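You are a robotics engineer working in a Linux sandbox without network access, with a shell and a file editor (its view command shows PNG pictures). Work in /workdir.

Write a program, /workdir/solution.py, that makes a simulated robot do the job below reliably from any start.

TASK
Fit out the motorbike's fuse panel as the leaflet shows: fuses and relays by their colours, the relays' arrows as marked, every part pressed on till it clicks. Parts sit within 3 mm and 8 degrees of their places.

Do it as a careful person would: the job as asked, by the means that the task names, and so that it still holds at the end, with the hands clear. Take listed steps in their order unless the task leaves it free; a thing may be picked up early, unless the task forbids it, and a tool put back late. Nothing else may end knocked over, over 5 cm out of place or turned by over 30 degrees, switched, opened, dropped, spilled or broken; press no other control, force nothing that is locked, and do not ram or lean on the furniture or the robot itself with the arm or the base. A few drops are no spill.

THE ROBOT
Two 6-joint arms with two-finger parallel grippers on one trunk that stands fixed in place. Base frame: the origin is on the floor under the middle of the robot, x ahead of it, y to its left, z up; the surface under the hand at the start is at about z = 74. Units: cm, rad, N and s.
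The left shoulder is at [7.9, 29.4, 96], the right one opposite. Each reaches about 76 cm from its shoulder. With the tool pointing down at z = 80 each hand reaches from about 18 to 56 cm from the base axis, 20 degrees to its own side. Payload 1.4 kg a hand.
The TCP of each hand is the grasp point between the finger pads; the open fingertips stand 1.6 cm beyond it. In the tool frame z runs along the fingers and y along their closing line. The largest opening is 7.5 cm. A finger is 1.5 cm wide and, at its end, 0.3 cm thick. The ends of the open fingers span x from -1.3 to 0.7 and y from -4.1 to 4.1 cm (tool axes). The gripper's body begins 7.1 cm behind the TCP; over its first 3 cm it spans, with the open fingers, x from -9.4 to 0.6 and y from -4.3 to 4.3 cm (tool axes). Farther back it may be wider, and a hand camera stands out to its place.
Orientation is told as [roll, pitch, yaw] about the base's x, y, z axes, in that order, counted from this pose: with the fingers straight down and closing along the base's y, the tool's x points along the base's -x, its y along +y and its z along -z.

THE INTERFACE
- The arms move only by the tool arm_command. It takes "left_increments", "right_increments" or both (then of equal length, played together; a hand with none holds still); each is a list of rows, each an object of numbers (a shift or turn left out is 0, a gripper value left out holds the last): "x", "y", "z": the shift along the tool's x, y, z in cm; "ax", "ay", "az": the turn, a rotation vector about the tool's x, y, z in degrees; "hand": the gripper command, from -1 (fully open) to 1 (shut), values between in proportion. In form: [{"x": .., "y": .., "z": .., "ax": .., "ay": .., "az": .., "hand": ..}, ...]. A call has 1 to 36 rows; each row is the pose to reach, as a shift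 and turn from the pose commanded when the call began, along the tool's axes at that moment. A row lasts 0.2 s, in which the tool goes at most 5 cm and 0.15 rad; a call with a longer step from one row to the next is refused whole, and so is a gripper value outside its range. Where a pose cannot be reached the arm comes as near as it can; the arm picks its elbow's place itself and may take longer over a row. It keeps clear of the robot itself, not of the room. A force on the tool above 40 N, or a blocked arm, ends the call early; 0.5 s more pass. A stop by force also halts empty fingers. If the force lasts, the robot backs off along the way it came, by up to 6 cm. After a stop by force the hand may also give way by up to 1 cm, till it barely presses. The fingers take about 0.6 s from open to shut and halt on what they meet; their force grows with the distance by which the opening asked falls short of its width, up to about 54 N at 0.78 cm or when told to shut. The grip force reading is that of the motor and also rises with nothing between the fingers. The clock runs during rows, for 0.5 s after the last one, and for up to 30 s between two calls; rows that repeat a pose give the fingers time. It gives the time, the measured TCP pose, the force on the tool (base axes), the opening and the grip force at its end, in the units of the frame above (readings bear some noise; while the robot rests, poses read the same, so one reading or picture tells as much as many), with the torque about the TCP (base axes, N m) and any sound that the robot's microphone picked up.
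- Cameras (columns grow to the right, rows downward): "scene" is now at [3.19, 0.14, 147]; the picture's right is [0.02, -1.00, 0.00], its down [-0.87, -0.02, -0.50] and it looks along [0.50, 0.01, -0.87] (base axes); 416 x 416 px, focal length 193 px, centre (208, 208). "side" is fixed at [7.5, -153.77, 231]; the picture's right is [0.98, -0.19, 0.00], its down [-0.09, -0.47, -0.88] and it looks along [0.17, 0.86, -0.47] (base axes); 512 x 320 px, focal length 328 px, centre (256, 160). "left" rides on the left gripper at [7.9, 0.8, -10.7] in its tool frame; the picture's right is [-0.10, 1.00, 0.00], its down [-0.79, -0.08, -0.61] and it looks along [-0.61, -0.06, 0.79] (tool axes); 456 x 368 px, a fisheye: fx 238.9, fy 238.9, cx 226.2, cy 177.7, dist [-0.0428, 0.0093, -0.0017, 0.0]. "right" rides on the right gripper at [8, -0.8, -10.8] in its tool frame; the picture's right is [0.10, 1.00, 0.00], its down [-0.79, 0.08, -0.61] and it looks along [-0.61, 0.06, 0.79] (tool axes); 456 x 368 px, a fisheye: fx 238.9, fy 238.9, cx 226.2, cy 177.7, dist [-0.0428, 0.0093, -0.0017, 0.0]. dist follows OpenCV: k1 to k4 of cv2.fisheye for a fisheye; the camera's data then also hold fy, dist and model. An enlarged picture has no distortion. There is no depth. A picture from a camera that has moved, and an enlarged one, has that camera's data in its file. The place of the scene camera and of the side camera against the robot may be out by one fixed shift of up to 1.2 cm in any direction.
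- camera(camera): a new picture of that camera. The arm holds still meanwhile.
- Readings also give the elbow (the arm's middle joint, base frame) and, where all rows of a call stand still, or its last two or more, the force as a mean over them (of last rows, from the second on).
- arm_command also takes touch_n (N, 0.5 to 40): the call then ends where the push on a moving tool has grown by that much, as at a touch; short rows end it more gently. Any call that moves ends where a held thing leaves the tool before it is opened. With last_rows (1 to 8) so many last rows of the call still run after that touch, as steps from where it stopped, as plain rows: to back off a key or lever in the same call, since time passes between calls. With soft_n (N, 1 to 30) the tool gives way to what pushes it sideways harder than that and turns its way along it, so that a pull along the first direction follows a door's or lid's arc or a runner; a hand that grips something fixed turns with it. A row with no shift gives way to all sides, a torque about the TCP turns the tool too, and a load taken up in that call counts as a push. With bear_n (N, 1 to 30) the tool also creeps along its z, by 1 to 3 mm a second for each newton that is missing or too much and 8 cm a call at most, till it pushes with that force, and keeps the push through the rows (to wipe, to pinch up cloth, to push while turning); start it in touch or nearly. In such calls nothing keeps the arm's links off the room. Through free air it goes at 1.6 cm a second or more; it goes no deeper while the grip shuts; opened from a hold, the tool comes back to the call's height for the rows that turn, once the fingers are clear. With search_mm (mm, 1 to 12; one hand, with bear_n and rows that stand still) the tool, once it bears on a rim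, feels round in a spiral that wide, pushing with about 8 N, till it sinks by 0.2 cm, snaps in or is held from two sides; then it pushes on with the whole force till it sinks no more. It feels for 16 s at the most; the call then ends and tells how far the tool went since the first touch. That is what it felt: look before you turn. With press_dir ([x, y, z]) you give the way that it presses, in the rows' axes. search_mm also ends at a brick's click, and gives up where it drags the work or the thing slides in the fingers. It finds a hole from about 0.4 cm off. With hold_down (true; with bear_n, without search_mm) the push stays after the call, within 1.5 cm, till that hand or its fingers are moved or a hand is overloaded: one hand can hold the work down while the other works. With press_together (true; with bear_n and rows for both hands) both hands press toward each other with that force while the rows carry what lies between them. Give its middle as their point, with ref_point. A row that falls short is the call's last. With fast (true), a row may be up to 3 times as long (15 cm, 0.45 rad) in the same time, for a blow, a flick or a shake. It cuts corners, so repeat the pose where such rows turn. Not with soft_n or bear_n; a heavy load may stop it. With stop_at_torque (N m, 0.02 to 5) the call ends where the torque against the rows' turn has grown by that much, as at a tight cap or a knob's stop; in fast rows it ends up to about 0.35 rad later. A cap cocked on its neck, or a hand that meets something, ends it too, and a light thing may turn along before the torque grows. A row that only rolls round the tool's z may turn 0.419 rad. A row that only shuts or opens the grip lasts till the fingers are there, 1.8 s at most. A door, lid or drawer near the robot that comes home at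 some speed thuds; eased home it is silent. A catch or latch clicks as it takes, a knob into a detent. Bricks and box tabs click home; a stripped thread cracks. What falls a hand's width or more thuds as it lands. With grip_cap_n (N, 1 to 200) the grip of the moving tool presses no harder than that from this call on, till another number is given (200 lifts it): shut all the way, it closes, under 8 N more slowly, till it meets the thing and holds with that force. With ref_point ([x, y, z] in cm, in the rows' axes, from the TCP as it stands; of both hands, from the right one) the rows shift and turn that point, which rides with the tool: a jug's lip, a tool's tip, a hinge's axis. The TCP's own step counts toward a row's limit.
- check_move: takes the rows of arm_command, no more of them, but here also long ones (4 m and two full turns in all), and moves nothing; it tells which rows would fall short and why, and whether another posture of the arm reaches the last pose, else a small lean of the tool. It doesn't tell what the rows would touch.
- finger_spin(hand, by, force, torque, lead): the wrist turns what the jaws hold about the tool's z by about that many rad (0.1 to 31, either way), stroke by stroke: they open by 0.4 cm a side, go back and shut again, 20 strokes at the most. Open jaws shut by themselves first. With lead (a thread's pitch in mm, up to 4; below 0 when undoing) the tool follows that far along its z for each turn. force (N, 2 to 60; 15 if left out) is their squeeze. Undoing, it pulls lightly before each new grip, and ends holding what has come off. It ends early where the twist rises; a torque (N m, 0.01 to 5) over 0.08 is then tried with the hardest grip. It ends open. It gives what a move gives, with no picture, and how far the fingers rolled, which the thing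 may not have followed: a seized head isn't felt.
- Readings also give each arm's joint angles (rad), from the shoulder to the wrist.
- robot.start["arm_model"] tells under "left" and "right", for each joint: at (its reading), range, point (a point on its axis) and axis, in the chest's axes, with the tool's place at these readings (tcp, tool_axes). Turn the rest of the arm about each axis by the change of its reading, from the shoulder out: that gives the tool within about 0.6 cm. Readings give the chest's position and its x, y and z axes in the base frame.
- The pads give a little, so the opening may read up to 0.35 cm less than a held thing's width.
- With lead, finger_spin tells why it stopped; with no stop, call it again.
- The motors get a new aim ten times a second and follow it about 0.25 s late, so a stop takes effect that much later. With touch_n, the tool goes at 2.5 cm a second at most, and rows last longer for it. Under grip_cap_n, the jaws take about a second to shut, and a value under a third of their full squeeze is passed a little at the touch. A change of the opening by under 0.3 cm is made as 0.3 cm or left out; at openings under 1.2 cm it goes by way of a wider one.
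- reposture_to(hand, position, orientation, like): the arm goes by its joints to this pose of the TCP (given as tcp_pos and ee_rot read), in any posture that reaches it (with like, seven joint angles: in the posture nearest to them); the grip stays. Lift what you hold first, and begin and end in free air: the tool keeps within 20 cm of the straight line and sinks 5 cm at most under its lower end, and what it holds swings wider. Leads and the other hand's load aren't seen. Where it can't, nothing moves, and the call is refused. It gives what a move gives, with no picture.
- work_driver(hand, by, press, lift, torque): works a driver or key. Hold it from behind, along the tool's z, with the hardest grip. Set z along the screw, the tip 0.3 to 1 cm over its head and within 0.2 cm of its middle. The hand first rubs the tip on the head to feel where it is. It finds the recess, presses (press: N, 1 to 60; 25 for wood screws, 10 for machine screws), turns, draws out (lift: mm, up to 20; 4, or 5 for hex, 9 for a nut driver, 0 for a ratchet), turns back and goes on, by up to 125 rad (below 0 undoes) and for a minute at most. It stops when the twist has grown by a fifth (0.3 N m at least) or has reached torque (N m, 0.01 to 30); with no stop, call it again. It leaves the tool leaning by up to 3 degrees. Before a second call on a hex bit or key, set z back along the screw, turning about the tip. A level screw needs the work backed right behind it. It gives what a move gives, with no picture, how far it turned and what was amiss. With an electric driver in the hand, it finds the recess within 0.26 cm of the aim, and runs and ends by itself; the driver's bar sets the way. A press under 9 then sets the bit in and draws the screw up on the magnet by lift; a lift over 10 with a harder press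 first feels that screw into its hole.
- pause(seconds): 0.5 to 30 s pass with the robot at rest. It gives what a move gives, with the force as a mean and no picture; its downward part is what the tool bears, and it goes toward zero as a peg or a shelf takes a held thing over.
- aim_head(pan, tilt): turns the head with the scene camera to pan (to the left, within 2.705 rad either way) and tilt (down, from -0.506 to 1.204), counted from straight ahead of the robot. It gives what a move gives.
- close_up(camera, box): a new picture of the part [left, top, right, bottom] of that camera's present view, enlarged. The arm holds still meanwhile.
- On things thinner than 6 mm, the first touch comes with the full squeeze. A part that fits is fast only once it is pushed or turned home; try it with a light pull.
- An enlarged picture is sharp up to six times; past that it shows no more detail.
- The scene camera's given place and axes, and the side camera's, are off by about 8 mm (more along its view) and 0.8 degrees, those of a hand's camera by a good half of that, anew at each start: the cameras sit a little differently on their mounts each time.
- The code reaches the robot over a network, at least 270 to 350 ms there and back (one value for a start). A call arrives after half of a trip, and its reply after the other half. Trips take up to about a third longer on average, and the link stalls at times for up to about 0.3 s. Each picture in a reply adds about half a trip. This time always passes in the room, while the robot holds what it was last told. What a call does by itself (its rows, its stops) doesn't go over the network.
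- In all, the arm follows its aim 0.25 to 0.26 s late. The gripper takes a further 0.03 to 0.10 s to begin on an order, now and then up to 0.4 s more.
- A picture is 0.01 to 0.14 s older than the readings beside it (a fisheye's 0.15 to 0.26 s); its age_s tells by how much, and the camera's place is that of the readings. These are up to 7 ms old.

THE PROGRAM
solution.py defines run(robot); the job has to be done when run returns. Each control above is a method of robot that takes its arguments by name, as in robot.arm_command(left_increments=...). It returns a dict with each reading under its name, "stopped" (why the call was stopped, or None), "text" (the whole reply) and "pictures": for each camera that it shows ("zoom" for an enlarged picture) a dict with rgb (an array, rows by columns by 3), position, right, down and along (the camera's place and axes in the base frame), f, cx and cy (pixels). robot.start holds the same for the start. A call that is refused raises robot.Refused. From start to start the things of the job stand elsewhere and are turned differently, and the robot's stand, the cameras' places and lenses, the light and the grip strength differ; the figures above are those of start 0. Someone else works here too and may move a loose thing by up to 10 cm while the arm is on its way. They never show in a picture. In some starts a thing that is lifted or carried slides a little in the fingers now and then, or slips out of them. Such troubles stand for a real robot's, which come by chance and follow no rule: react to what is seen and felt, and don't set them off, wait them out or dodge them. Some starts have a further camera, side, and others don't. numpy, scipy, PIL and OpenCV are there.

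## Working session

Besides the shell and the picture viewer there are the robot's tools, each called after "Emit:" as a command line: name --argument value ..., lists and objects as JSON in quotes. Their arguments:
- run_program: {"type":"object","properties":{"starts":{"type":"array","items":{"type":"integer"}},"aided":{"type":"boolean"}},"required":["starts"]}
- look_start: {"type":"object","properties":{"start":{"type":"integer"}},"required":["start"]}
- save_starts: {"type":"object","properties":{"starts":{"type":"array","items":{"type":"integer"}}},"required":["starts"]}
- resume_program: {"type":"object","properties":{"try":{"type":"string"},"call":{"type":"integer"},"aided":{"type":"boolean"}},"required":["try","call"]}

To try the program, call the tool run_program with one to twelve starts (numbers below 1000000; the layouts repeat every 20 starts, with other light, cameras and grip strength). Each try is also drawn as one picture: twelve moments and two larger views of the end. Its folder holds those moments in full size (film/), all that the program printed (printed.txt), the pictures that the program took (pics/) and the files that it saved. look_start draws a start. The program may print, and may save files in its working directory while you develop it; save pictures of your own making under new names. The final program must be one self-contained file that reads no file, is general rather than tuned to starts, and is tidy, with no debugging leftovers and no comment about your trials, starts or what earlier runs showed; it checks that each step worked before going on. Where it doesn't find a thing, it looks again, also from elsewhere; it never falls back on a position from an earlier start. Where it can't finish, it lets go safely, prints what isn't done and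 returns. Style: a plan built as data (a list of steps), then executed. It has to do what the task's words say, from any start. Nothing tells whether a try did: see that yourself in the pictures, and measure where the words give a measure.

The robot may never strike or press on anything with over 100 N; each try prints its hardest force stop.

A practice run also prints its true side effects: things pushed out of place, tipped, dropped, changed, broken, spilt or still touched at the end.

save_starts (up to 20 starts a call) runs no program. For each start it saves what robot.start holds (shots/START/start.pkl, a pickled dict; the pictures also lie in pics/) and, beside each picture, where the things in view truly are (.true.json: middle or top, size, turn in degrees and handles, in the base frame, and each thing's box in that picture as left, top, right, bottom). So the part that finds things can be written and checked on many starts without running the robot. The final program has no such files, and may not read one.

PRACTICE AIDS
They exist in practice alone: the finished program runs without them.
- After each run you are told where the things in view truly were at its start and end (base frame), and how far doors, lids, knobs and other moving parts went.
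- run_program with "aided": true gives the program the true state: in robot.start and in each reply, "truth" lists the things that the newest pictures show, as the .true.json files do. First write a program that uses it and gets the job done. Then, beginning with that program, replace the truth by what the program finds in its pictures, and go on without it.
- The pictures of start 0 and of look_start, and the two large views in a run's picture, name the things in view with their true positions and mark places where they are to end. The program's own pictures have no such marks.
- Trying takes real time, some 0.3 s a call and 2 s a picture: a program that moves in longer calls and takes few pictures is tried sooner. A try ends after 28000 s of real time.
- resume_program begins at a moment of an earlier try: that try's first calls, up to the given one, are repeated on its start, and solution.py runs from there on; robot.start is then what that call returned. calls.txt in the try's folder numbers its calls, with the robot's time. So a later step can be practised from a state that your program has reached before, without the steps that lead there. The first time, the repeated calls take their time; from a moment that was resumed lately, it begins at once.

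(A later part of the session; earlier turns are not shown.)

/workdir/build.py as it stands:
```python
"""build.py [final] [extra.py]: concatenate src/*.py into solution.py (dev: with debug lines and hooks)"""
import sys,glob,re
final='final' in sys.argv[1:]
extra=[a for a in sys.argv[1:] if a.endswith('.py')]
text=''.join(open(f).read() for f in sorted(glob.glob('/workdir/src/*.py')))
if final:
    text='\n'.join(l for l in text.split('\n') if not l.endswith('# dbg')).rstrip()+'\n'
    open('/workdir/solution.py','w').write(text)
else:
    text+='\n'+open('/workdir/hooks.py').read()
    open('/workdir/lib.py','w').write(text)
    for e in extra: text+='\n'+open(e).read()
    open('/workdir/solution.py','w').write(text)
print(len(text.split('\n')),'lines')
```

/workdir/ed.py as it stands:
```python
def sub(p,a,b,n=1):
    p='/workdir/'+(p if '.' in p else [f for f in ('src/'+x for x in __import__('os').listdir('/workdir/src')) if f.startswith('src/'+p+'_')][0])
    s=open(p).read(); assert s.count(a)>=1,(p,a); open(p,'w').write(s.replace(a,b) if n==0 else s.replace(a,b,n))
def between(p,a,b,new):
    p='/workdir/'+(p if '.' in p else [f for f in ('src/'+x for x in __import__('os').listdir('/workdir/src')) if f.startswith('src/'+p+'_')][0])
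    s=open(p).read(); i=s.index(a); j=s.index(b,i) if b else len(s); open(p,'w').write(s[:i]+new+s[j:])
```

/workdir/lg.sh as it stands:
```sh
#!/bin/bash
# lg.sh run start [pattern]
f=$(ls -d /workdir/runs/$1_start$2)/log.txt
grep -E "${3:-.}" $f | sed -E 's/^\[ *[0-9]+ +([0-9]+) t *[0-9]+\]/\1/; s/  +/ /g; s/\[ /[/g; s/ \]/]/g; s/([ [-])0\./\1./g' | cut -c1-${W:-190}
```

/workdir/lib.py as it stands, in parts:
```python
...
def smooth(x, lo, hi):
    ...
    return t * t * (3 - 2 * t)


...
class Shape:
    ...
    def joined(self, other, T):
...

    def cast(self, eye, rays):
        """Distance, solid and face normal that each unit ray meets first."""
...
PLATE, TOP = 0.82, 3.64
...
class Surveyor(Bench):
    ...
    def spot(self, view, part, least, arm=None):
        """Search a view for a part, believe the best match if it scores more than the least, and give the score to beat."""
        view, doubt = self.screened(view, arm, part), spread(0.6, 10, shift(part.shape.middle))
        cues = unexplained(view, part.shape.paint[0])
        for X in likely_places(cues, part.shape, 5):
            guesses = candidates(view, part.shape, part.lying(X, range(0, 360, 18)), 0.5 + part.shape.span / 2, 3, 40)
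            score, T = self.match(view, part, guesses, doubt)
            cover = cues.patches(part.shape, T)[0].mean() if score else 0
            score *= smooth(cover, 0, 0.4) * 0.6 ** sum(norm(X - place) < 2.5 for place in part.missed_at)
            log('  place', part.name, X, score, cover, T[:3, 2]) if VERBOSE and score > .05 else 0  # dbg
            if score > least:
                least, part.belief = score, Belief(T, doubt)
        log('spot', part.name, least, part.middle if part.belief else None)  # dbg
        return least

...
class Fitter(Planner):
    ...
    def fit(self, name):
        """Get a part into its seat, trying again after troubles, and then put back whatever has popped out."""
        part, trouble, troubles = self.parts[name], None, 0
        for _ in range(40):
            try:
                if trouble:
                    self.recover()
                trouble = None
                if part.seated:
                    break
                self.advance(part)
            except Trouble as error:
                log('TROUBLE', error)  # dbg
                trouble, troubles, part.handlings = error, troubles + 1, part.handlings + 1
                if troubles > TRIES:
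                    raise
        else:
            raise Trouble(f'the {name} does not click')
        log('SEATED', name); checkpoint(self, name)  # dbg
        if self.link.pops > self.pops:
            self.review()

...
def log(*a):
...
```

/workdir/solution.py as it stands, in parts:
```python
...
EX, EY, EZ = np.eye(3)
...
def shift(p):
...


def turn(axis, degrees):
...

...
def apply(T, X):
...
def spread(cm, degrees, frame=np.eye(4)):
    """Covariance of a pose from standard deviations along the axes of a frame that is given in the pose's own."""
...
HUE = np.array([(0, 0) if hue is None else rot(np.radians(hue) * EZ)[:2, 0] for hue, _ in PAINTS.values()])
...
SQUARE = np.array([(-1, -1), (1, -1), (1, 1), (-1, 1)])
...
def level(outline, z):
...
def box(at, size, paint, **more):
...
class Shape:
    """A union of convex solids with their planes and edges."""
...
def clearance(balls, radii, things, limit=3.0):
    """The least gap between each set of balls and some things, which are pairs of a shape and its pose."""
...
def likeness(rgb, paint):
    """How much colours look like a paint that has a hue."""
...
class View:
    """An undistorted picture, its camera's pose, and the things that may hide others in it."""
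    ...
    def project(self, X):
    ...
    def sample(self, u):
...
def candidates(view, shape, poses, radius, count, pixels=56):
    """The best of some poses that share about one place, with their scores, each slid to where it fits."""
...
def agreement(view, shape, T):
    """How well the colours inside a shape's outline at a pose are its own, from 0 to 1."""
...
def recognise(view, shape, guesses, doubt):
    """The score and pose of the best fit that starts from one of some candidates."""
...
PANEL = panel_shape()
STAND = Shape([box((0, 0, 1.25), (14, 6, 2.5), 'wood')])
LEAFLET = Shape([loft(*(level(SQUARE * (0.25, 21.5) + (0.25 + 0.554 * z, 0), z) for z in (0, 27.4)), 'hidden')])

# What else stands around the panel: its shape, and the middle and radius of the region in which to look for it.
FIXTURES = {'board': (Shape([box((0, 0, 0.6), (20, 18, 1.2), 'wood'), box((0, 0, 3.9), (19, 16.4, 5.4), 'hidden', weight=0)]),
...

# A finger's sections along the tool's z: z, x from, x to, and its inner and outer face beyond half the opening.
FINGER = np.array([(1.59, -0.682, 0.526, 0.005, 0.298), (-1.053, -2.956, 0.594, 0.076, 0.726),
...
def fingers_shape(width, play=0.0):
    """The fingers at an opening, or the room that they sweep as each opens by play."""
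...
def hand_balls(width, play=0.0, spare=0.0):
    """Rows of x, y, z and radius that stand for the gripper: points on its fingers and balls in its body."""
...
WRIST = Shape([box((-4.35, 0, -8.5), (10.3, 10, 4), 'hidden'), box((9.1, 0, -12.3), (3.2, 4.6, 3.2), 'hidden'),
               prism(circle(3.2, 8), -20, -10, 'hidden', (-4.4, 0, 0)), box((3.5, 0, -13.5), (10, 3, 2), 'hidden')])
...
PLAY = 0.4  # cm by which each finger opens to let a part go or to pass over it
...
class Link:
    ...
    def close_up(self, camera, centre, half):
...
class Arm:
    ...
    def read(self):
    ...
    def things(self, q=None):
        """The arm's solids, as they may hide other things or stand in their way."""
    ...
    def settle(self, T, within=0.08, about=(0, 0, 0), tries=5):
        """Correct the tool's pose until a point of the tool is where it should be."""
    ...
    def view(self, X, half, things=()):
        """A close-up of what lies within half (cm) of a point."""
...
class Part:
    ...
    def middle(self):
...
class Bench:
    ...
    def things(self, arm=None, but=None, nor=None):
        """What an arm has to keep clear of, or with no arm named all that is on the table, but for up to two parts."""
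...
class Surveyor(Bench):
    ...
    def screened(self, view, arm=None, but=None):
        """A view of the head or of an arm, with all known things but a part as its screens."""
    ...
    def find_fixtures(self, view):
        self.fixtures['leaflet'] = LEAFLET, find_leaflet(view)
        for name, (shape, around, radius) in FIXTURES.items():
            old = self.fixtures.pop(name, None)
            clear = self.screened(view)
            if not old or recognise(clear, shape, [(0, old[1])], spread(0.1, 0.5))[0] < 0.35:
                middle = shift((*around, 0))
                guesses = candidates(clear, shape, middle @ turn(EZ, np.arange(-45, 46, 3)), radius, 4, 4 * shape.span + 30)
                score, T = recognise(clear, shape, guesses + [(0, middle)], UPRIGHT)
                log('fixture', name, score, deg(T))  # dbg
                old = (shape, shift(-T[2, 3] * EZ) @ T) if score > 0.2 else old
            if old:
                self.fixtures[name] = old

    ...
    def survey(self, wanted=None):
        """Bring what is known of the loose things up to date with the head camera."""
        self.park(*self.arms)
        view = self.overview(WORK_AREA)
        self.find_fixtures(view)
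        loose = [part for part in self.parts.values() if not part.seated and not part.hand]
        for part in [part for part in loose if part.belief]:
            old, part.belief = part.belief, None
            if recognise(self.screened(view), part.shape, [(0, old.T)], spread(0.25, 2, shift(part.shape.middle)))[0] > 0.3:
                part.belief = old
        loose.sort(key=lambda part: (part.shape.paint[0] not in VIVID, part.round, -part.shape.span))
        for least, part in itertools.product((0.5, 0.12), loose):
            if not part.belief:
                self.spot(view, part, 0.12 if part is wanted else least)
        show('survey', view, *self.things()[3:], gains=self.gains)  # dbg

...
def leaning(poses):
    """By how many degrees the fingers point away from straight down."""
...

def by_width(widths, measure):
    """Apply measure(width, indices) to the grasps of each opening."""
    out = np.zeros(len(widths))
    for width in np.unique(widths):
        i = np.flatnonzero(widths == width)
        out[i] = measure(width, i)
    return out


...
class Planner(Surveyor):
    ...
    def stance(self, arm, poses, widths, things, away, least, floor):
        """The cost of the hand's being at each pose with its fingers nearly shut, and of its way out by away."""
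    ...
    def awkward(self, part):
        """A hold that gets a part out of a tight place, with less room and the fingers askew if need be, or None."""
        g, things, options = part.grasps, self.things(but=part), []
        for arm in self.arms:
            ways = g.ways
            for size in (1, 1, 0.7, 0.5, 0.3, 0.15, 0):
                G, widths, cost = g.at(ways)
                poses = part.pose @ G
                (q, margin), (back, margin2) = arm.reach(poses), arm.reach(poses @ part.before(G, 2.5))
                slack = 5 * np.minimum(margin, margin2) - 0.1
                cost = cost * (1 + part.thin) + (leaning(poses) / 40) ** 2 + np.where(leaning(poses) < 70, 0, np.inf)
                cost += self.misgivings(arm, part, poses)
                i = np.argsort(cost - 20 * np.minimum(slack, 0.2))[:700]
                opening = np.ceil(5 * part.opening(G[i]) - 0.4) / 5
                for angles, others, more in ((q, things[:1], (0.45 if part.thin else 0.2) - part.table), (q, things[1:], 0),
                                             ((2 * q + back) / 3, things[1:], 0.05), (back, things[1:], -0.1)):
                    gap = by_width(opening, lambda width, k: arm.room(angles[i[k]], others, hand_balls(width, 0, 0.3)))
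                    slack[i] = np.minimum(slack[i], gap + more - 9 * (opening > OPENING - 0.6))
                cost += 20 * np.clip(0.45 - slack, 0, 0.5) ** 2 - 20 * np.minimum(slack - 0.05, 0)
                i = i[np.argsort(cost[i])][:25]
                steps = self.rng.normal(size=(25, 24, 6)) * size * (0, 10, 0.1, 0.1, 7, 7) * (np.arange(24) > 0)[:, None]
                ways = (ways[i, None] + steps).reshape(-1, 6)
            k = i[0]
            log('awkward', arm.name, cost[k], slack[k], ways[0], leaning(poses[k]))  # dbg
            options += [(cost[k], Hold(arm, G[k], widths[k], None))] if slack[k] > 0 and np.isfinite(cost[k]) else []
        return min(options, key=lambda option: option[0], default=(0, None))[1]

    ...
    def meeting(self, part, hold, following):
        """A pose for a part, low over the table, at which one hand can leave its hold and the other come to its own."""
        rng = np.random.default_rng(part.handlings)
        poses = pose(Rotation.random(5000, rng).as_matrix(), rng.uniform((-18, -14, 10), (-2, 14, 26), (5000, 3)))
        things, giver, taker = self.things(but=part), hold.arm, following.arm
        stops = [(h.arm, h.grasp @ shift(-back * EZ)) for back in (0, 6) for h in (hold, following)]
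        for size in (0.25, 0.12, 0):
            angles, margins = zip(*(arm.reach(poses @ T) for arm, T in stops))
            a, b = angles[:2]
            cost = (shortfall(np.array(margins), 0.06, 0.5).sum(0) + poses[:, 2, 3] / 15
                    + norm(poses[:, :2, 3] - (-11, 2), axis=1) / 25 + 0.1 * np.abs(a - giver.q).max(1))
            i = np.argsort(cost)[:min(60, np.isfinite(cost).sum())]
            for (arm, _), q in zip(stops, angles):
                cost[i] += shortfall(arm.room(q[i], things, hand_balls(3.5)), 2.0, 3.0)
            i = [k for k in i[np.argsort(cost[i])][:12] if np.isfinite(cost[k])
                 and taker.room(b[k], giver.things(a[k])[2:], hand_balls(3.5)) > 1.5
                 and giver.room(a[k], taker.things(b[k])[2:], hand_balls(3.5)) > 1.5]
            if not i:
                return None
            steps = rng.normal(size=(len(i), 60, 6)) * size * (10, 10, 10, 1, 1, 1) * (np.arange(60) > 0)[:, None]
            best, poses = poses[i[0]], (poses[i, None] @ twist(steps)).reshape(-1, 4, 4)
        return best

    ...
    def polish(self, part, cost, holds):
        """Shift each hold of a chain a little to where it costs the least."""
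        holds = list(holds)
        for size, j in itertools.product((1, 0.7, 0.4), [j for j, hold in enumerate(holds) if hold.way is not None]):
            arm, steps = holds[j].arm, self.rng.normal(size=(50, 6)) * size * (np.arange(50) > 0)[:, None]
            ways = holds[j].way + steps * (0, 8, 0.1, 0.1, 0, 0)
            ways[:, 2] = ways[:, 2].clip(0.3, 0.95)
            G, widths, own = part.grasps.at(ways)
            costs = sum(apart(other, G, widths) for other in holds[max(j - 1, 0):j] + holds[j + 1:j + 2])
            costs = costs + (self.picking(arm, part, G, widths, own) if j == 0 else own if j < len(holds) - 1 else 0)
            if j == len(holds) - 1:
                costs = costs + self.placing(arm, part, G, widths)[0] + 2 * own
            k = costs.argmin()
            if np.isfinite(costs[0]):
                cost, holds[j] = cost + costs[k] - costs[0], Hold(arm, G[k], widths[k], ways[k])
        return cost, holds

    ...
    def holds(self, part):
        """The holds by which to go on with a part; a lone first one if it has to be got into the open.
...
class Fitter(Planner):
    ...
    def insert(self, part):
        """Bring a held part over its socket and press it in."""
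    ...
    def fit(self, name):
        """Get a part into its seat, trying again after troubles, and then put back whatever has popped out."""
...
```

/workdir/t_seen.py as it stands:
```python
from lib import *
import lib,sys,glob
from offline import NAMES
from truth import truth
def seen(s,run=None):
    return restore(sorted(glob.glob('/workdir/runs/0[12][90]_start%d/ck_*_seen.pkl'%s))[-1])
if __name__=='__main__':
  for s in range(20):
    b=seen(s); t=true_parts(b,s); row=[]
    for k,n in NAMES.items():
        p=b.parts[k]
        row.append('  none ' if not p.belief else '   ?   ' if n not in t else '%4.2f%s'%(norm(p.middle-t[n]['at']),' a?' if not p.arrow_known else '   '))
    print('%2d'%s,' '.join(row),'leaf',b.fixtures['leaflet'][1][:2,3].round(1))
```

```bash
cd /workdir && for r in "042 42" "043 50"; do W=220 ./lg.sh $r "TROUBLE|SEATED|chain|settled|shut|confirm|STOP|TEXT|awk|resting|FAILED|CRASH|eased|check |spot flasher" | cut -c1-200; echo; done
```

```text
511 confirm yellow fuse [.85 .48 .85 .48] [-14.95 26.29 .63] [.81 -.59 .02]
511 chain yellow fuse inf [] []
511 chain yellow fuse 6.15 [('left', [.0, 1.0, -.1], [-1.0, .0, .0], [.0, .3, 1.0]), ('right', [.7, .0, .7], [.0, 1.0, .0], [1.4, .0, -.4]), ('left', [.0, .0, -1.0], [.0, -1.0, .0], [.3, -.0, .8])] [1
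521 settled [-.02 .02 .09 .14 -.03 -.02] [.6 -1.2 6.3]
522 shut left 1.75 1.87 [-1.5 -1.5 5.]
524 chain yellow fuse inf [] []
524 chain yellow fuse 4.98 [('left', [.0, 1.0, -.1], [-1.0, .0, .0], [.0, .3, 1.1]), ('right', [-.7, .0, .7], [.0, -1.0, .0], [-1.6, .0, -.3]), ('left', [-.1, .0, -1.0], [.0, -1.0, .0], [.3, -.0, .8])
539 settled [.03 .01 .02 .23 .2 .25] [-1.8 -2.1 .]
542 settled [-.01 -.06 -.01 .05 -.32 .09] [-2. -1.8 .7]
543 shut right .43 .5 [-3.2 -2.3 1.3]
547 chain yellow fuse 3.95 [('right', [-.7, .0, .7], [.0, -1.0, .0], [-1.7, .0, -.1]), ('left', [-.1, .0, -1.0], [.0, -1.0, .0], [.5, -.0, .9])] [2.0]
564 settled [.02 -. .04 .15 .08 -.2] [-2. .3 .6]
565 shut left .4 .5 [-1.1 -.2 1.3]
589 TEXT arm_command heard: snap
591 eased [-.04 .12 . .12 -.49 .09] [3.97 -2.55 .05] snap
595 check yellow fuse .64 346 [-. .01 .08 -2.64 -1.86 -1.46] True
595 SEATED yellow fuse

328 spot flasher can .12 None
328 spot flasher can .12 None
331 spot flasher can .15 None
335 spot flasher can .15 None
338 spot flasher can .18 [-6.83 .35 4.74]
341 spot flasher can .18 [-6.83 .35 4.74]
345 spot flasher can .18 [-6.83 .35 4.74]
348 spot flasher can .18 [-6.83 .35 4.74]
355 confirm flasher can [.24 .25] [-6.78 1.8 3.98] [.8 .28 .53]
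358 confirm flasher can [.23 .22 .] [-6.82 1.5 4.79] [-.04 .11 .99]
358 TROUBLE the flasher can is not where it was seen
361 spot flasher can .12 None
361 spot flasher can .12 None
364 spot flasher can .15 None
368 spot flasher can .41 [8.02 -8.36 3.69]
371 spot flasher can .41 [8.02 -8.36 3.69]
374 spot flasher can .45 [-6.42 6.99 5.03]
381 confirm flasher can [.32 .31] [-4.33 7.82 5.81] [-.52 -.21 .83]
384 confirm flasher can [.24 .29 .27] [-4.08 7.19 5.95] [.02 -.99 -.13]
384 TROUBLE the flasher can is not where it was seen
387 spot flasher can .12 None
387 spot flasher can .12 None
390 spot flasher can .15 None
394 spot flasher can .38 [-.89 -6.89 5.05]
397 spot flasher can .38 [-.89 -6.89 5.05]
400 spot flasher can .45 [-6.38 6.46 5.82]
404 spot flasher can .45 [-6.38 6.46 5.82]
407 spot flasher can .45 [-6.38 6.46 5.82]
414 confirm flasher can [.22 .22] [-3.37 6.4 7.85] [-.04 .98 -.2]
417 confirm flasher can [.23 .19 .34] [-4.28 5.21 6.48] [-.52 .44 .73]
417 TROUBLE the flasher can is not where it was seen
420 spot flasher can .12 None
420 spot flasher can .12 None
423 spot flasher can .15 None
427 spot flasher can .43 [7.96 -8.09 3.39]
430 spot flasher can .43 [7.96 -8.09 3.39]
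433 spot flasher can .43 [7.96 -8.09 3.39]
437 spot flasher can .43 [7.96 -8.09 3.39]
440 spot flasher can .43 [7.96 -8.09 3.39]
448 confirm flasher can [.68 .68] [8.4 -7.79 3.13] [-.04 -1. -.]
448 chain flasher can 7.13 [('right', [-.4, .9, .0], [.0, .0, -1.0], [-.3, .5, 1.3]), ('left', [-.5, -.8, .4], [-.9, .5, .0], [-.4, -.7, 2.7]), ('right', [.4, -.2, -.9], [.5, .9, .0], [.1, -.1, 2.2])]
466 settled [-.12 .05 .03 -.01 -.2 .08] [-5. -2.3 .7]
467 shut right 4.6 4.71 [4. 2.5 2.4]
469 chain flasher can 5.48 [('right', [-.4, .9, .0], [.0, .0, -1.0], [-.4, .6, 1.3]), ('left', [-.5, -.8, .4], [-.9, .5, .0], [-.4, -.7, 2.6]), ('right', [.3, -.2, -.9], [.5, .9, .0], [.2, -.1, 2.2])]
489 settled [-.08 -.01 .01 .1 .02 -.23] [.2 1.4 .1]
490 shut left 2.88 3.0 [.8 -.2 .7]
494 chain flasher can 4.16 [('left', [-.5, -.8, .4], [-.9, .5, .0], [-.4, -.7, 2.6]), ('right', [-.4, .2, -.9], [-.5, -.9, .0], [-.2, .1, 2.0])] [1.2]
512 settled [.05 -.03 .02 -.16 -.12 -.1] [.1 .4 -2.6]
513 shut right 2.85 3.0 [1.1 . 1.3]
547 TEXT arm_command heard: snap
549 eased [-.12 -.14 .06 -.26 -1.09 -.09] [4.77 5.07 2.94] snap
553 check flasher can .87 747 [-.01 . .04 -.2 -.14 .52] True
553 SEATED flasher can
```

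```bash
cd /workdir && python3 - <<'E'
from ed import *
sub('h',"score *= smooth(cover, 0, 0.4) * 0.6 ** sum(norm(X - place) < 2.5 for place in part.missed_at)","score *= smooth(cover, 0, 0.4) * 0.6 ** sum([X[2] > TOP] + [norm(X - place) < 2.5 for place in part.missed_at])")
E
for s in "43 90 200" "44 95 235" "42 140 190" "47 285 345"; do set -- $s; echo "== $1"; W=240 ./lg.sh 039 $1 "TROUBLE|SEATED|chain|shut|STOP|TEXT|awk|resting|FAILED|gauge|eased" | awk -v a=$2 -v b=$3 '$1>=a && $1<=b' | cut -c1-170; done
```

```text
== 43
96 shut left 2.7 2.8 [-.9 .2 1.6]
98 chain blue relay 5.55 [('left', [.0, 1.0, -.2], [1.0, .0, .0], [.1, 1.0, 3.2]), ('right', [.0, .0, 1.0], [-1.0, .0, .0], [.0, .6, 1.0]), ('left', [.0, -.3, -1.0], [-1.
107 TROUBLE the blue relay has slid in the left hand
110 chain blue relay 4.52 [('left', [.0, 1.0, -.2], [1.0, .0, .0], [.1, 1.0, 3.1]), ('right', [.0, .0, 1.0], [.0, -1.0, .0], [-.5, .0, 1.0]), ('left', [.0, -.2, -1.0], [-
134 shut right 2.73 2.8 [3.1 2.9 -.1]
138 chain blue relay 3.05 [('right', [.0, .0, 1.0], [.0, -1.0, .0], [-.6, -.0, 1.1]), ('left', [.0, -.3, -1.0], [-1.0, .0, .0], [-.0, -.6, 2.2])] [1.2]
148 TEXT arm_command left hand out of reach, approached as far as the arm can: row 1 (row 1: joint 4 at its end (1 is at the shoulder); short by .7 cm and .052 rad)
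150 TEXT arm_command left hand out of reach, approached as far as the arm can: row 1 (row 1: joint 4 at its end (1 is at the shoulder); short by .4 cm and .052 rad)
152 TEXT arm_command left hand out of reach, approached as far as the arm can: row 1 (row 1: joint 4 at its end (1 is at the shoulder); short by .3 cm and .052 rad)
160 TEXT arm_command left hand out of reach, approached as far as the arm can: row 3 (row 3: joint 4 at its end (1 is at the shoulder); short by .4 cm and .035 rad)
163 shut left 2.83 2.8 [-.4 .4 -.2]
174 gauge [-.12 -.03 3.14] True
178 gauge [. .12 1.71] True
193 TEXT arm_command heard: snap
195 eased [-.2 -.05 -.28 .42 1.85 .07] [-4.4 -.7 -.47] snap
199 SEATED blue relay
== 44
107 TROUBLE the blue relay has slid in the left hand
110 chain blue relay 4.35 [('left', [.0, 1.0, -.3], [1.0, .0, .0], [.1, .9, 3.2]), ('right', [.0, -1.0, .0], [-1.0, .0, .0], [-.0, -1.2, .2]), ('left', [.0, .0, -1.0], [1
131 shut right 2.7 2.8 [1. 1.1 1.9]
135 chain blue relay 2.56 [('right', [.0, -1.0, .0], [-1.0, .0, .0], [.0, -1.1, .3]), ('left', [.0, .0, -1.0], [1.0, .0, .0], [.0, .5, 1.9])] [1.2]
152 shut left 2.7 2.8 [1.8 .8 .1]
160 gauge [.12 .19 2.88] False
163 gauge [.08 -.13 1.65] False
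168 gauge [.12 .16 1.89] True
173 gauge [.02 -.06 1.59] True
177 TROUBLE the right arm finds no clear way
188 gauge [.06 .02 3.46] True
191 gauge [.02 .05 1.69] True
196 TROUBLE the right arm finds no clear way
198 TEXT arm_command right hand out of reach, approached as far as the arm can: row 3 (row 3: the arm would meet the other arm; short by .7 cm and .0 rad)
209 gauge [-.17 .02 3.41] True
215 gauge [.07 .08 1.55] True
232 TEXT arm_command heard: snap
234 eased [.15 .03 -.1 -1.16 .64 -1.16] [-6.3 1.68 -.43] snap
== 42
149 gauge [-.26 .25 3.04] True
154 gauge [.07 .07 1.61] True
158 TROUBLE the right arm finds no clear way
160 TROUBLE the right arm finds no clear way
167 gauge [-.13 -.07 2.84] False
173 gauge [.02 .12 1.99] True
177 gauge [.09 .07 1.69] True
== 47
285 gauge [.04 .02 1.64] True
305 eased [.09 -.24 -1.27 -1.12 .51 .4] [-4.3 1.19 .18] 
306 TROUBLE the white relay did not find its socket
318 gauge [-.07 .1 3.] True
325 gauge [.02 .04 1.52] True
330 TROUBLE the right arm finds no clear way
342 gauge [-.15 .07 3.48] True
```

```bash
cd /workdir && cat src/a_geom.py src/b_shape.py && python3 build.py final && awk 'length>120{print FILENAME":"FNR": "length}' solution.py | wc -l; awk 'length>125{print FNR": "length}' solution.py | tr '\n' ' '; python3 -m pyflakes solution.py 2>&1 | head; python3 - <<'E'
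import ast,re,collections
s=open('/workdir/solution.py').read(); t=ast.parse(s)
names=set()
for n in ast.walk(t):
    if isinstance(n,(ast.FunctionDef,ast.ClassDef)): names.add(n.name)
    if isinstance(n,ast.Name) and isinstance(n.ctx,ast.Store): names.add(n.id)
    if isinstance(n,ast.Attribute) and isinstance(n.ctx,ast.Store): names.add(n.attr)
    if isinstance(n,ast.arg): names.add(n.arg)
    if isinstance(n,(ast.Import,ast.ImportFrom)): names|={a.asname or a.name for a in n.names}
print([n for n in names if len(re.findall(r'\b'+re.escape(n)+r'\b',s))<2])
for f in ast.walk(t):
    if isinstance(f,ast.FunctionDef):
        st={n.id for n in ast.walk(f) if isinstance(n,ast.Name) and isinstance(n.ctx,ast.Store)}|{a.arg for a in f.args.args}
        ld={n.id for n in ast.walk(f) if isinstance(n,ast.Name) and isinstance(n.ctx,ast.Load)}
        u=st-ld-{'_','self'}
        if u: print(f.name,u)
E
```

```text
"""Fit out a motorbike's fuse panel with two arms.

Every part is found by fitting its shape to the edges in camera pictures. One hand picks it up as it lies, the
hands pass it on until one holds it from above, and that hand presses it home. Lengths are in cm. The world frame
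is the panel's: its middle on the table, x away from the robot, z up. A part's frame is at the middle of its
underside as fitted.
"""
import collections
import contextlib
import copy
import itertools

import cv2
import numpy as np
from numpy.linalg import inv, norm
from scipy.optimize import least_squares
from scipy.spatial.transform import Rotation

EX, EY, EZ = np.eye(3)


class Trouble(Exception):
    """A step did not turn out as planned."""


# ---------------------------------------------------------------- poses

def unit(v):
    v = np.asarray(v, float)
    return v / (norm(v, axis=-1, keepdims=True) + 1e-12)


def rot(v):
    v = np.array(v, float)
    return Rotation.from_rotvec(v.reshape(-1, 3)).as_matrix().reshape(v.shape[:-1] + (3, 3))


def pose(R=np.eye(3), p=(0, 0, 0)):
    T = np.zeros(np.broadcast_shapes(np.shape(R)[:-2], np.shape(p)[:-1]) + (4, 4))
    T[..., :3, :3], T[..., :3, 3], T[..., 3, 3] = R, p, 1
    return T


def shift(p):
    return pose(p=p)


def turn(axis, degrees):
    return pose(rot(np.radians(degrees)[..., None] * np.asarray(axis)))


def twist(x):
    return pose(rot(x[..., 3:]), x[..., :3])


def untwist(T):
    angles = Rotation.from_matrix(T[..., :3, :3].reshape(-1, 3, 3)).as_rotvec()
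    return np.concatenate([T[..., :3, 3], angles.reshape(T.shape[:-2] + (3,))], -1)


def apply(T, X):
    X = np.asarray(X)
    if X.ndim == 1:
        return T[..., :3, :3] @ X + T[..., :3, 3]
    return X @ np.swapaxes(T[..., :3, :3], -1, -2) + T[..., None, :3, 3]


def degrees_between(A, B):
    return np.degrees(norm(untwist(inv(A) @ B)[..., 3:], axis=-1))


def adjoint(T):
    R = T[:3, :3]
    return np.block([[R, np.cross(T[:3, 3], R.T).T], [np.zeros((3, 3)), R]])


def spread(cm, degrees, frame=np.eye(4)):
    """Covariance of a pose from standard deviations along the axes of a frame that is given in the pose's own."""
    A = adjoint(frame) * np.r_[np.broadcast_to(cm, 3), np.radians(np.broadcast_to(degrees, 3))]
    return A @ A.T


def smooth(x, lo, hi):
    t = np.clip((x - lo) / (hi - lo), 0, 1)
    return t * t * (3 - 2 * t)


def shortfall(value, least, enough):
    """A cost that is endless under the least value and nothing from enough on."""
    return np.where(value < least, np.inf, np.clip((enough - value) / (enough - least), 0, 1) ** 2)


# ---------------------------------------------------------------- shapes

# name: (direction of its hue in degrees, rank of its brightness)
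PAINTS = {'any': (None, 0), 'blue': (248, 0), 'red': (32, 0), 'green': (166, 0), 'yellow': (78, 0),
          'orange': (54, 0), 'brass': (66, 0), 'wood': (56, 0), 'white': (None, 4), 'grey': (None, 3),
          'dark': (None, 2), 'black': (None, 1), 'metal': (None, 0), 'hidden': (None, 0), 'glare': (None, 0)}
PAINT = {name: i for i, name in enumerate(PAINTS)}
HUE = np.array([(0, 0) if hue is None else rot(np.radians(hue) * EZ)[:2, 0] for hue, _ in PAINTS.values()])
VIVID = [PAINT[name] for name in ('blue', 'red', 'green', 'yellow', 'orange')]
RANK = np.array([rank for _, rank in PAINTS.values()])
SQUARE = np.array([(-1, -1), (1, -1), (1, 1), (-1, 1)])


def circle(r, n=24):
    return r * turn(EZ, np.arange(n) * 360 / n)[:, :2, 0]


def level(outline, z):
    return np.c_[outline, np.full(len(outline), z)]


def loft(lower, upper, paint, radius=0.0, weight=1.0):
    """A convex solid between two outlines, with the radius of its edges and how much they count in a fit."""
    return np.array([lower, upper], float), paint, radius, weight


def prism(outline, z0, z1, paint, at=(0, 0, 0), axes='xyz', **more):
    order = [axes.index(a) for a in 'xyz']
    return loft(*(level(outline, z)[:, order] + at for z in (z0, z1)), paint, **more)


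def box(at, size, paint, **more):
    return prism(SQUARE * size[:2] / 2, -size[2] / 2, size[2] / 2, paint, at, **more)


def collar(outer, inner, height, paint, at):
    return [prism([outer[i - 1], outer[i], inner[i], inner[i - 1]], 0, height, paint, at) for i in range(len(outer))]


class Shape:
    """A union of convex solids with their planes and edges."""

    def __init__(self, solids):
        self.solids, self.planes, edges = solids, [], []
        for k, (ends, *_) in enumerate(solids):
            lo, hi = ends
            n, mid = len(lo), ends.mean((0, 1))
            lo2, hi2 = np.roll(ends, -1, 1)
            N = np.vstack([np.cross(lo2 + hi2 - lo - hi, hi + hi2 - lo - lo2),
                           np.cross(lo - lo[0], lo2 - lo[0]).sum(0), np.cross(hi - hi[0], hi2 - hi[0]).sum(0)])
            P = np.vstack([(lo + hi + lo2 + hi2) / 4, lo.mean(0), hi.mean(0)])
            N = unit(N) * np.sign(((P - mid) * N).sum(1))[:, None]
            self.planes.append((N, (N * P).sum(1)))
            for i in range(n):
                edges += [(*lo[i], *lo2[i], *N[i], *N[n], k), (*hi[i], *hi2[i], *N[i], *N[n + 1], k),
                          (*lo[i], *hi[i], *N[i], *N[(i - 1) % n], k)]
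        edges = np.array(edges)
        self.a, self.b, self.n1, self.n2 = (edges[:, i:i + 3] for i in (0, 3, 6, 9))
        self.owner = edges[:, 12].astype(int)
        self.paint = np.array([PAINT[s[1]] for s in solids])
        self.radius, self.weight = np.array([s[2:] for s in solids], float).T
        self.points = np.vstack([s[0].reshape(-1, 3) for s in solids])
        self.low, self.high = self.points.min(0), self.points.max(0)
        self.middle, self.span = (self.low + self.high) / 2, norm(self.high - self.low) / 2
        self.centres = np.array([s[0].mean((0, 1)) for s in solids])
        self.spans = np.array([norm(s[0] - c, axis=-1).max() for s, c in zip(solids, self.centres)])

    def joined(self, other, T):
        return Shape(self.solids + [(apply(T, ends), *rest) for ends, *rest in other.solids])

    def cast(self, eye, rays):
        """Distance, solid and face normal that each unit ray meets first."""
        depth, solid, normal = np.full(len(rays), np.inf), np.full(len(rays), -1), np.zeros((len(rays), 3))
        to = self.centres - eye
        near = (to ** 2).sum(1) - np.maximum(rays @ to.T, 0) ** 2 < self.spans ** 2
        for k in np.flatnonzero(near.any(0)):
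            i = np.flatnonzero(near[:, k])
            N, d = self.planes[k]
            slope = rays[i] @ N.T
            t = (d - N @ eye) / np.where(np.abs(slope) < 1e-9, 1e-9, slope)
            enter = np.where(slope <= -1e-9, t, -np.inf)
            face, first = enter.argmax(1), enter.max(1)
            hit = (first < np.where(slope > -1e-9, t, np.inf).min(1)) & (first > 0) & (first < depth[i])
            depth[i[hit]], solid[i[hit]], normal[i[hit]] = first[hit], k, N[face[hit]]
        return depth, solid, normal

    def gap(self, X, limit):
        """How far points keep from the shape at the least, told up to a limit for each."""
        gap = np.array(limit, float)
        outside = np.maximum(np.abs(X - self.middle) - (self.high - self.low) / 2, 0)
        near = np.flatnonzero(norm(outside, axis=1) < gap)
        if len(near):
            for (N, d), centre, span in zip(self.planes, self.centres, self.spans):
                i = near[norm(X[near] - centre, axis=1) < span + gap[near]]
                gap[i] = np.minimum(gap[i], (X[i] @ N.T - d).max(1))
        return gap


def clearance(balls, radii, things, limit=3.0):
    """The least gap between each set of balls and some things, which are pairs of a shape and its pose."""
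    X = balls.reshape(-1, 3)
    gap = np.broadcast_to(radii + limit, balls.shape[:-1]).ravel()
    for shape, T in things:
        gap = shape.gap(apply(inv(T), X), gap)
    return (gap.reshape(balls.shape[:-1]) - radii).min(-1)


def blocked(eye, rays, depth, things):
    """Which lines of sight end on one of the things before their depth."""
    out = np.zeros(len(rays), bool)
    for shape, T in things:
        M = inv(T)
        out |= shape.cast(apply(M, eye), rays @ M[:3, :3].T)[0] < depth
    return out


2118 lines
25
559: 126 1096: 130 1229: 126 1497: 129 
python3.13: No module named pyflakes
['run', 'joined']
```

```bash
cd /workdir && python3 - <<'E'
from ed import *
between('b','    def joined(','    def cast(','')
sub('a','''    """A step did not turn out as planned."""
''','''    """A step did not turn out as planned."""


# Besides troubles as such, the errors that come from a picture or a search with nothing usable in it.
TROUBLES = Trouble, ValueError, IndexError, cv2.error
''')
sub('j','''            except Trouble as error:
                log('TROUBLE', error)  # dbg''','''            except TROUBLES as error:
                log('TROUBLE', error, '' if isinstance(error, Trouble) else 'CRASH ' + __import__('traceback').format_exc())  # dbg''')
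sub('k','except Trouble as','except TROUBLES as',0)
E
for f in src/*.py; do grep -v '# dbg$' $f | awk -v f=$(basename $f | cut -c1) 'length>120{print f"|"$0}'; done
```

```text
c|    return np.average(np.where(HUE[paint].any(1), likeness(rgb, paint), plain), weights=np.bincount(paint)[paint] ** -0.5)
c|    return max([(fit.score * agreement(view, shape, fit.T), fit.T) for fit in fits], key=lambda f: f[0], default=(0, None))
d|FIXTURES = {'board': (Shape([box((0, 0, 0.6), (20, 18, 1.2), 'wood'), box((0, 0, 3.9), (19, 16.4, 5.4), 'hidden', weight=0)]),
d|            'fuse stand': (Shape([box((0, 0, 1), (4.4, 17, 2), 'wood'), box((0, 0, 2.62), (1.9, 0.54, 1.25), 'orange')]),
d|        root = rings[2:] + np.array([(-0.3, -0.1, 0.3), (0.1, -0.1, 0.3), (0.1, 0.1, 0.3), (-0.3, 0.1, 0.3)]) * (1, side, 1)
d|WRIST_BALLS = np.array([(x, y, z, 1.2) for x in np.linspace(-8.5, -0.2, 4) for y in (-4, -1.3, 1.3, 4) for z in (-7.5, -9.6)]
e|MASSES = ((1, 1.2, (0, 0, 13)), (2, 1.0, (0, 0, 12.6)), (3, 0.45, (0, 0, 3.7)), (4, 0.4, (0, 0, 0)), (6, 0.6, (-4, 0, -9)))
f|    return shift(shape.middle[2] * EZ) @ turn(EX, 90), shape.high[2] - shape.low[2], (breadth, height, breadth), points, cost
g|        parts = [p for p in self.parts.values() if p.belief and p not in (but, nor) and (not p.hand or arm and p.hand is not arm)]
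g|        views = [View(self.link.close_up('scene', (x, lo[1] + height / 2), half), self.head, self.gains) for x in centres]
g|        guesses = candidates(view, PANEL, turn(EZ, radius * np.array([-1.2, 0, 1.2])), radius, 2, 90) if radius > 1 else []
h|    table, paper = (cues.sample(view.project(apply(poses, along[:, None] * EY + offset))) for offset in (-0.4 * EX, 0.4 * EZ))
h|        cv2.fillConvexPoly(table, cv2.convexHull(cv2.findNonZero(surely)) if surely.any() else view.size * (SQUARE > 0), 1)
h|                guesses = candidates(clear, shape, middle @ turn(EZ, np.arange(-45, 46, 3)), radius, 4, 4 * shape.span + 30)
h|        """Search a view for a part, believe the best match if it scores more than the least, and give the score to beat."""
h|            score *= smooth(cover, 0, 0.4) * 0.6 ** sum([X[2] > TOP] + [norm(X - place) < 2.5 for place in part.missed_at])
h|            if recognise(self.screened(view), part.shape, [(0, old.T)], spread(0.25, 2, shift(part.shape.middle)))[0] > 0.3:
h|        """The score and pose of a part near a point: at rest in one of its ways or, if none fits well enough, leaning."""
i|        return clearance(apply(T, balls[:, :3]), balls[:, 3], [(fingers_shape(other, PLAY), np.eye(4)), (WRIST, np.eye(4))], 0.7)
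i|                for angles, others, more in ((q, things[:1], (0.45 if part.thin else 0.2) - part.table), (q, things[1:], 0),
i|                steps = self.rng.normal(size=(25, 24, 6)) * size * (0, 10, 0.1, 0.1, 7, 7) * (np.arange(24) > 0)[:, None]
i|        cost[i] += self.stance(arm, poses[i], np.full(len(i), arm.width), self.things(), shift(4 * EZ) @ poses[i], 0.5, -0.1)
j|        """Check that shut fingers have met a part that was at the pose T, and note that it is now square between them."""
j|            arm.settle(shift((part.entry + (0.2 if last else 0.4)) * EZ) @ home, 0.07 if last else 0.1, part.belief.T[:3, 3])
j|        costs = np.array([self.stance(arm, poses, np.zeros(len(poses)), self.things(but=part), shift(4 * EZ) @ poses, 0.2, 0)
```

```bash
cd /workdir && python3 - <<'E'
from ed import *
sub('c',"    return np.average(np.where(HUE[paint].any(1), likeness(rgb, paint), plain), weights=np.bincount(paint)[paint] ** -0.5)",
"    own = np.where(HUE[paint].any(1), likeness(rgb, paint), plain)\n    return np.average(own, weights=np.bincount(paint)[paint] ** -0.5)")
sub('c',"    return max([(fit.score * agreement(view, shape, fit.T), fit.T) for fit in fits], key=lambda f: f[0], default=(0, None))",
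"    found = [(fit.score * agreement(view, shape, fit.T), fit.T) for fit in fits]\n    return max(found, key=lambda f: f[0], default=(0, None))")
between('d',"# What else stands around the panel","# A finger's sections",'''BOARD = Shape([box((0, 0, 0.6), (20, 18, 1.2), 'wood'), box((0, 0, 3.9), (19, 16.4, 5.4), 'hidden', weight=0)])
FUSE_STAND = Shape([box((0, 0, 1), (4.4, 17, 2), 'wood'), box((0, 0, 2.62), (1.9, 0.54, 1.25), 'orange')])

# What else stands around the panel: its shape, and the middle and radius of the region in which to look for it.
FIXTURES = {'board': (BOARD, (14.5, 36), 8), 'fuse stand': (FUSE_STAND, (-14.3, 11.6), 11),
            'relay stand': (STAND, (0, 18), 11), 'flasher stand': (STAND, (0, -18), 11)}

''')
sub('d',"for z in (0, 27.4)), 'hidden')])\n\nBOARD","for z in (0, 27.4)), 'hidden')])\nBOARD")
sub('d',"        root = rings[2:] + np.array([(-0.3, -0.1, 0.3), (0.1, -0.1, 0.3), (0.1, 0.1, 0.3), (-0.3, 0.1, 0.3)]) * (1, side, 1)",
"        root = rings[2:] + level(SQUARE * (0.2, 0.1 * side) - (0.1, 0), 0.3)")
sub('d',"WRIST_BALLS = np.array([(x, y, z, 1.2) for x in np.linspace(-8.5, -0.2, 4) for y in (-4, -1.3, 1.3, 4) for z in (-7.5, -9.6)]",
"WRIST_BALLS = np.array([*itertools.product(np.linspace(-8.5, -0.2, 4), (-4, -1.3, 1.3, 4), (-7.5, -9.6), [1.2])]")
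sub('e',"MASSES = ((1, 1.2, (0, 0, 13)), (2, 1.0, (0, 0, 12.6)), (3, 0.45, (0, 0, 3.7)), (4, 0.4, (0, 0, 0)), (6, 0.6, (-4, 0, -9)))",
"MASSES = [(1, 1.2, (0, 0, 13)), (2, 1.0, (0, 0, 12.6)), (3, 0.45, (0, 0, 3.7)), (4, 0.4, (0, 0, 0)),\n          (6, 0.6, (-4, 0, -9))]")
sub('f',"    return shift(shape.middle[2] * EZ) @ turn(EX, 90), shape.high[2] - shape.low[2], (breadth, height, breadth), points, cost",
"    frame, width = shift(shape.middle[2] * EZ) @ turn(EX, 90), shape.high[2] - shape.low[2]\n    return frame, width, (breadth, height, breadth), points, cost")
sub('g',"        parts = [p for p in self.parts.values() if p.belief and p not in (but, nor) and (not p.hand or arm and p.hand is not arm)]",
"        parts = [p for p in self.parts.values()\n                 if p.belief and p not in (but, nor) and (not p.hand or arm and p.hand is not arm)]")
sub('g',"        views = [View(self.link.close_up('scene', (x, lo[1] + height / 2), half), self.head, self.gains) for x in centres]",
"        pictures = [self.link.close_up('scene', (x, lo[1] + height / 2), half) for x in centres]\n        views = [View(picture, self.head, self.gains) for picture in pictures]")
sub('g',"        guesses = candidates(view, PANEL, turn(EZ, radius * np.array([-1.2, 0, 1.2])), radius, 2, 90) if radius > 1 else []",
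"        guesses = candidates(view, PANEL, turn(EZ, radius * np.array([-1.2, 0, 1.2])), radius, 2, 90)")
sub('h',"    table, paper = (cues.sample(view.project(apply(poses, along[:, None] * EY + offset))) for offset in (-0.4 * EX, 0.4 * EZ))",
"    table, paper = (cues.sample(view.project(apply(poses, along[:, None] * EY + 0.4 * way))) for way in (-EX, EZ))")
sub('h',"        cv2.fillConvexPoly(table, cv2.convexHull(cv2.findNonZero(surely)) if surely.any() else view.size * (SQUARE > 0), 1)",
"        outline = cv2.convexHull(cv2.findNonZero(surely)) if surely.any() else view.size * (SQUARE > 0)\n        cv2.fillConvexPoly(table, outline, 1)")
sub('h',"""                middle = shift((*around, 0))
                guesses = candidates(clear, shape, middle @ turn(EZ, np.arange(-45, 46, 3)), radius, 4, 4 * shape.span + 30)""",
"""                middle, turns = shift((*around, 0)), turn(EZ, np.arange(-45, 46, 3))
                guesses = candidates(clear, shape, middle @ turns, radius, 4, 4 * shape.span + 30)""")
sub('h','"""Search a view for a part, believe the best match if it scores more than the least, and give the score to beat."""',
'''"""Search a view for a part, believe a match that scores more than the least, and give the score to beat.

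        A place counts for less if it is on top of the panel, or if the part has been looked for there in vain.
        """''')
sub('h',"            score *= smooth(cover, 0, 0.4) * 0.6 ** sum([X[2] > TOP] + [norm(X - place) < 2.5 for place in part.missed_at])",
"            doubts = [X[2] > TOP] + [norm(X - place) < 2.5 for place in part.missed_at]\n            score *= smooth(cover, 0, 0.4) * 0.6 ** sum(doubts)")
sub('h',"""            old, part.belief = part.belief, None
            if recognise(self.screened(view), part.shape, [(0, old.T)], spread(0.25, 2, shift(part.shape.middle)))[0] > 0.3:
                part.belief = old
""","""            doubt = spread(0.25, 2, shift(part.shape.middle))
            if recognise(self.screened(view, but=part), part.shape, [(0, part.pose)], doubt)[0] <= 0.3:
                part.belief = None
""")
sub('h','"""The score and pose of a part near a point: at rest in one of its ways or, if none fits well enough, leaning."""',
'"""The score and pose of a part near a point: lying in one of its ways or, if none fits enough, leaning."""')
sub('i',"        return clearance(apply(T, balls[:, :3]), balls[:, 3], [(fingers_shape(other, PLAY), np.eye(4)), (WRIST, np.eye(4))], 0.7)",
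"        hand = [(fingers_shape(other, PLAY), np.eye(4)), (WRIST, np.eye(4))]\n        return clearance(apply(T, balls[:, :3]), balls[:, 3], hand, 0.7)")
sub('i',"                for angles, others, more in ((q, things[:1], (0.45 if part.thin else 0.2) - part.table), (q, things[1:], 0),",
"                for angles, others, more in ((q, things[:1], below), (q, things[1:], 0),")
sub('i',"""        g, things, options = part.grasps, self.things(but=part), []
""","""        g, things, options = part.grasps, self.things(but=part), []
        below = (0.45 if part.thin else 0.2) - part.table
""")
sub('i',"""                steps = self.rng.normal(size=(25, 24, 6)) * size * (0, 10, 0.1, 0.1, 7, 7) * (np.arange(24) > 0)[:, None]
                ways = (ways[i, None] + steps).reshape(-1, 6)""","""                ways = (ways[i, None] + jitter(self.rng, 25, 24) * size * (0, 10, 0.1, 0.1, 7, 7)).reshape(-1, 6)""")
sub('i',"steps = rng.normal(size=(len(i), 60, 6)) * size * (10, 10, 10, 1, 1, 1) * (np.arange(60) > 0)[:, None]","steps = jitter(rng, len(i), 60) * size * (10, 10, 10, 1, 1, 1)")
sub('i',"""            arm, steps = holds[j].arm, self.rng.normal(size=(50, 6)) * size * (np.arange(50) > 0)[:, None]
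            ways = holds[j].way + steps * (0, 8, 0.1, 0.1, 0, 0)""","""            arm, ways = holds[j].arm, holds[j].way + jitter(self.rng, 50) * size * (0, 8, 0.1, 0.1, 0, 0)""")
sub('i','''def by_width(''','''def jitter(rng, *counts):
    """Sets of random steps in six numbers, each set beginning with no step at all."""
    return rng.normal(size=(*counts, 6)) * (np.arange(counts[-1]) > 0)[:, None]


def by_width(''')
sub('i',"        cost[i] += self.stance(arm, poses[i], np.full(len(i), arm.width), self.things(), shift(4 * EZ) @ poses[i], 0.5, -0.1)",
"        cost[i] += self.stance(arm, poses[i], np.full(len(i), arm.width), self.things(),\n                               shift(4 * EZ) @ poses[i], 0.5, -0.1)")
sub('j','"""Check that shut fingers have met a part that was at the pose T, and note that it is now square between them."""',
'"""Check that the fingers have shut on a part that was at the pose T, and note it as square between them."""')
sub('j',"            arm.settle(shift((part.entry + (0.2 if last else 0.4)) * EZ) @ home, 0.07 if last else 0.1, part.belief.T[:3, 3])",
"            gap, within = (0.2, 0.07) if last else (0.4, 0.1)\n            arm.settle(shift((part.entry + gap) * EZ) @ home, within, part.belief.T[:3, 3])")
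sub('j',"""        costs = np.array([self.stance(arm, poses, np.zeros(len(poses)), self.things(but=part), shift(4 * EZ) @ poses, 0.2, 0)
                          + 15 * (1 + poses[:, 2, 2]) + 2 * np.abs(poses[:, 1, 1]) for arm in self.arms])""",
"""        costs = np.array([self.stance(arm, poses, np.zeros(400), self.things(but=part), shift(4 * EZ) @ poses, 0.2, 0)
                          + 15 * (1 + poses[:, 2, 2]) + 2 * np.abs(poses[:, 1, 1]) for arm in self.arms])""")
E
python3 build.py final; awk 'length>120{print FNR": "$0}' solution.py; python3 - <<'E'
import sys; sys.path.insert(0,'/workdir')
import numpy as np, solution as s, lib as l
for w in (0.4,3):
    print(np.abs(s.fingers_shape(w,.4).points-l.fingers_shape(w,.4).points).max(), np.abs(s.hand_balls(w)-l.hand_balls(w)).max())
E
python3 build.py; timeout 400 python3 t_real.py "range(0,4)" 2>&1 | tail -12 | cut -c1-200
```

```text
2135 lines
0.0 0.0
0.0 0.0
2251 lines
 0  4.7/2   5.6/3e  5.0/2e  1.7/2   4.3/2   4.3/2   4.6/2   5.4/2   2.8/1  32s
 1  5.0/3e  5.2/3   3.6/2   1.7/2   4.6/2   3.9/2   inf/1   inf/1   1.3/1  47s 
   red fuse: 0.6 slack 0.37 [  3.  -99.3   1.    0.5  -0.8   0.6] lean 11 
   blue fuse: 0.9 slack 0.30 [   3.  -101.3    0.9    0.4   -0.4   -0.6] lean 11 ; 3.3 slack 0.25 [  2.  101.3   1.   -0.   10.8  -5.1] lean 16
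 2  4.5/3   5.2/3e  6.8/3e  2.0/2   6.1/3   8.2/3   6.2/2   3.9/2   1.0/1  52s
 3  5.4/3e  4.7/3   5.9/3e  1.7/2   4.7/2   8.4/2   7.3/2   8.8/2   1.1/1  49s
```

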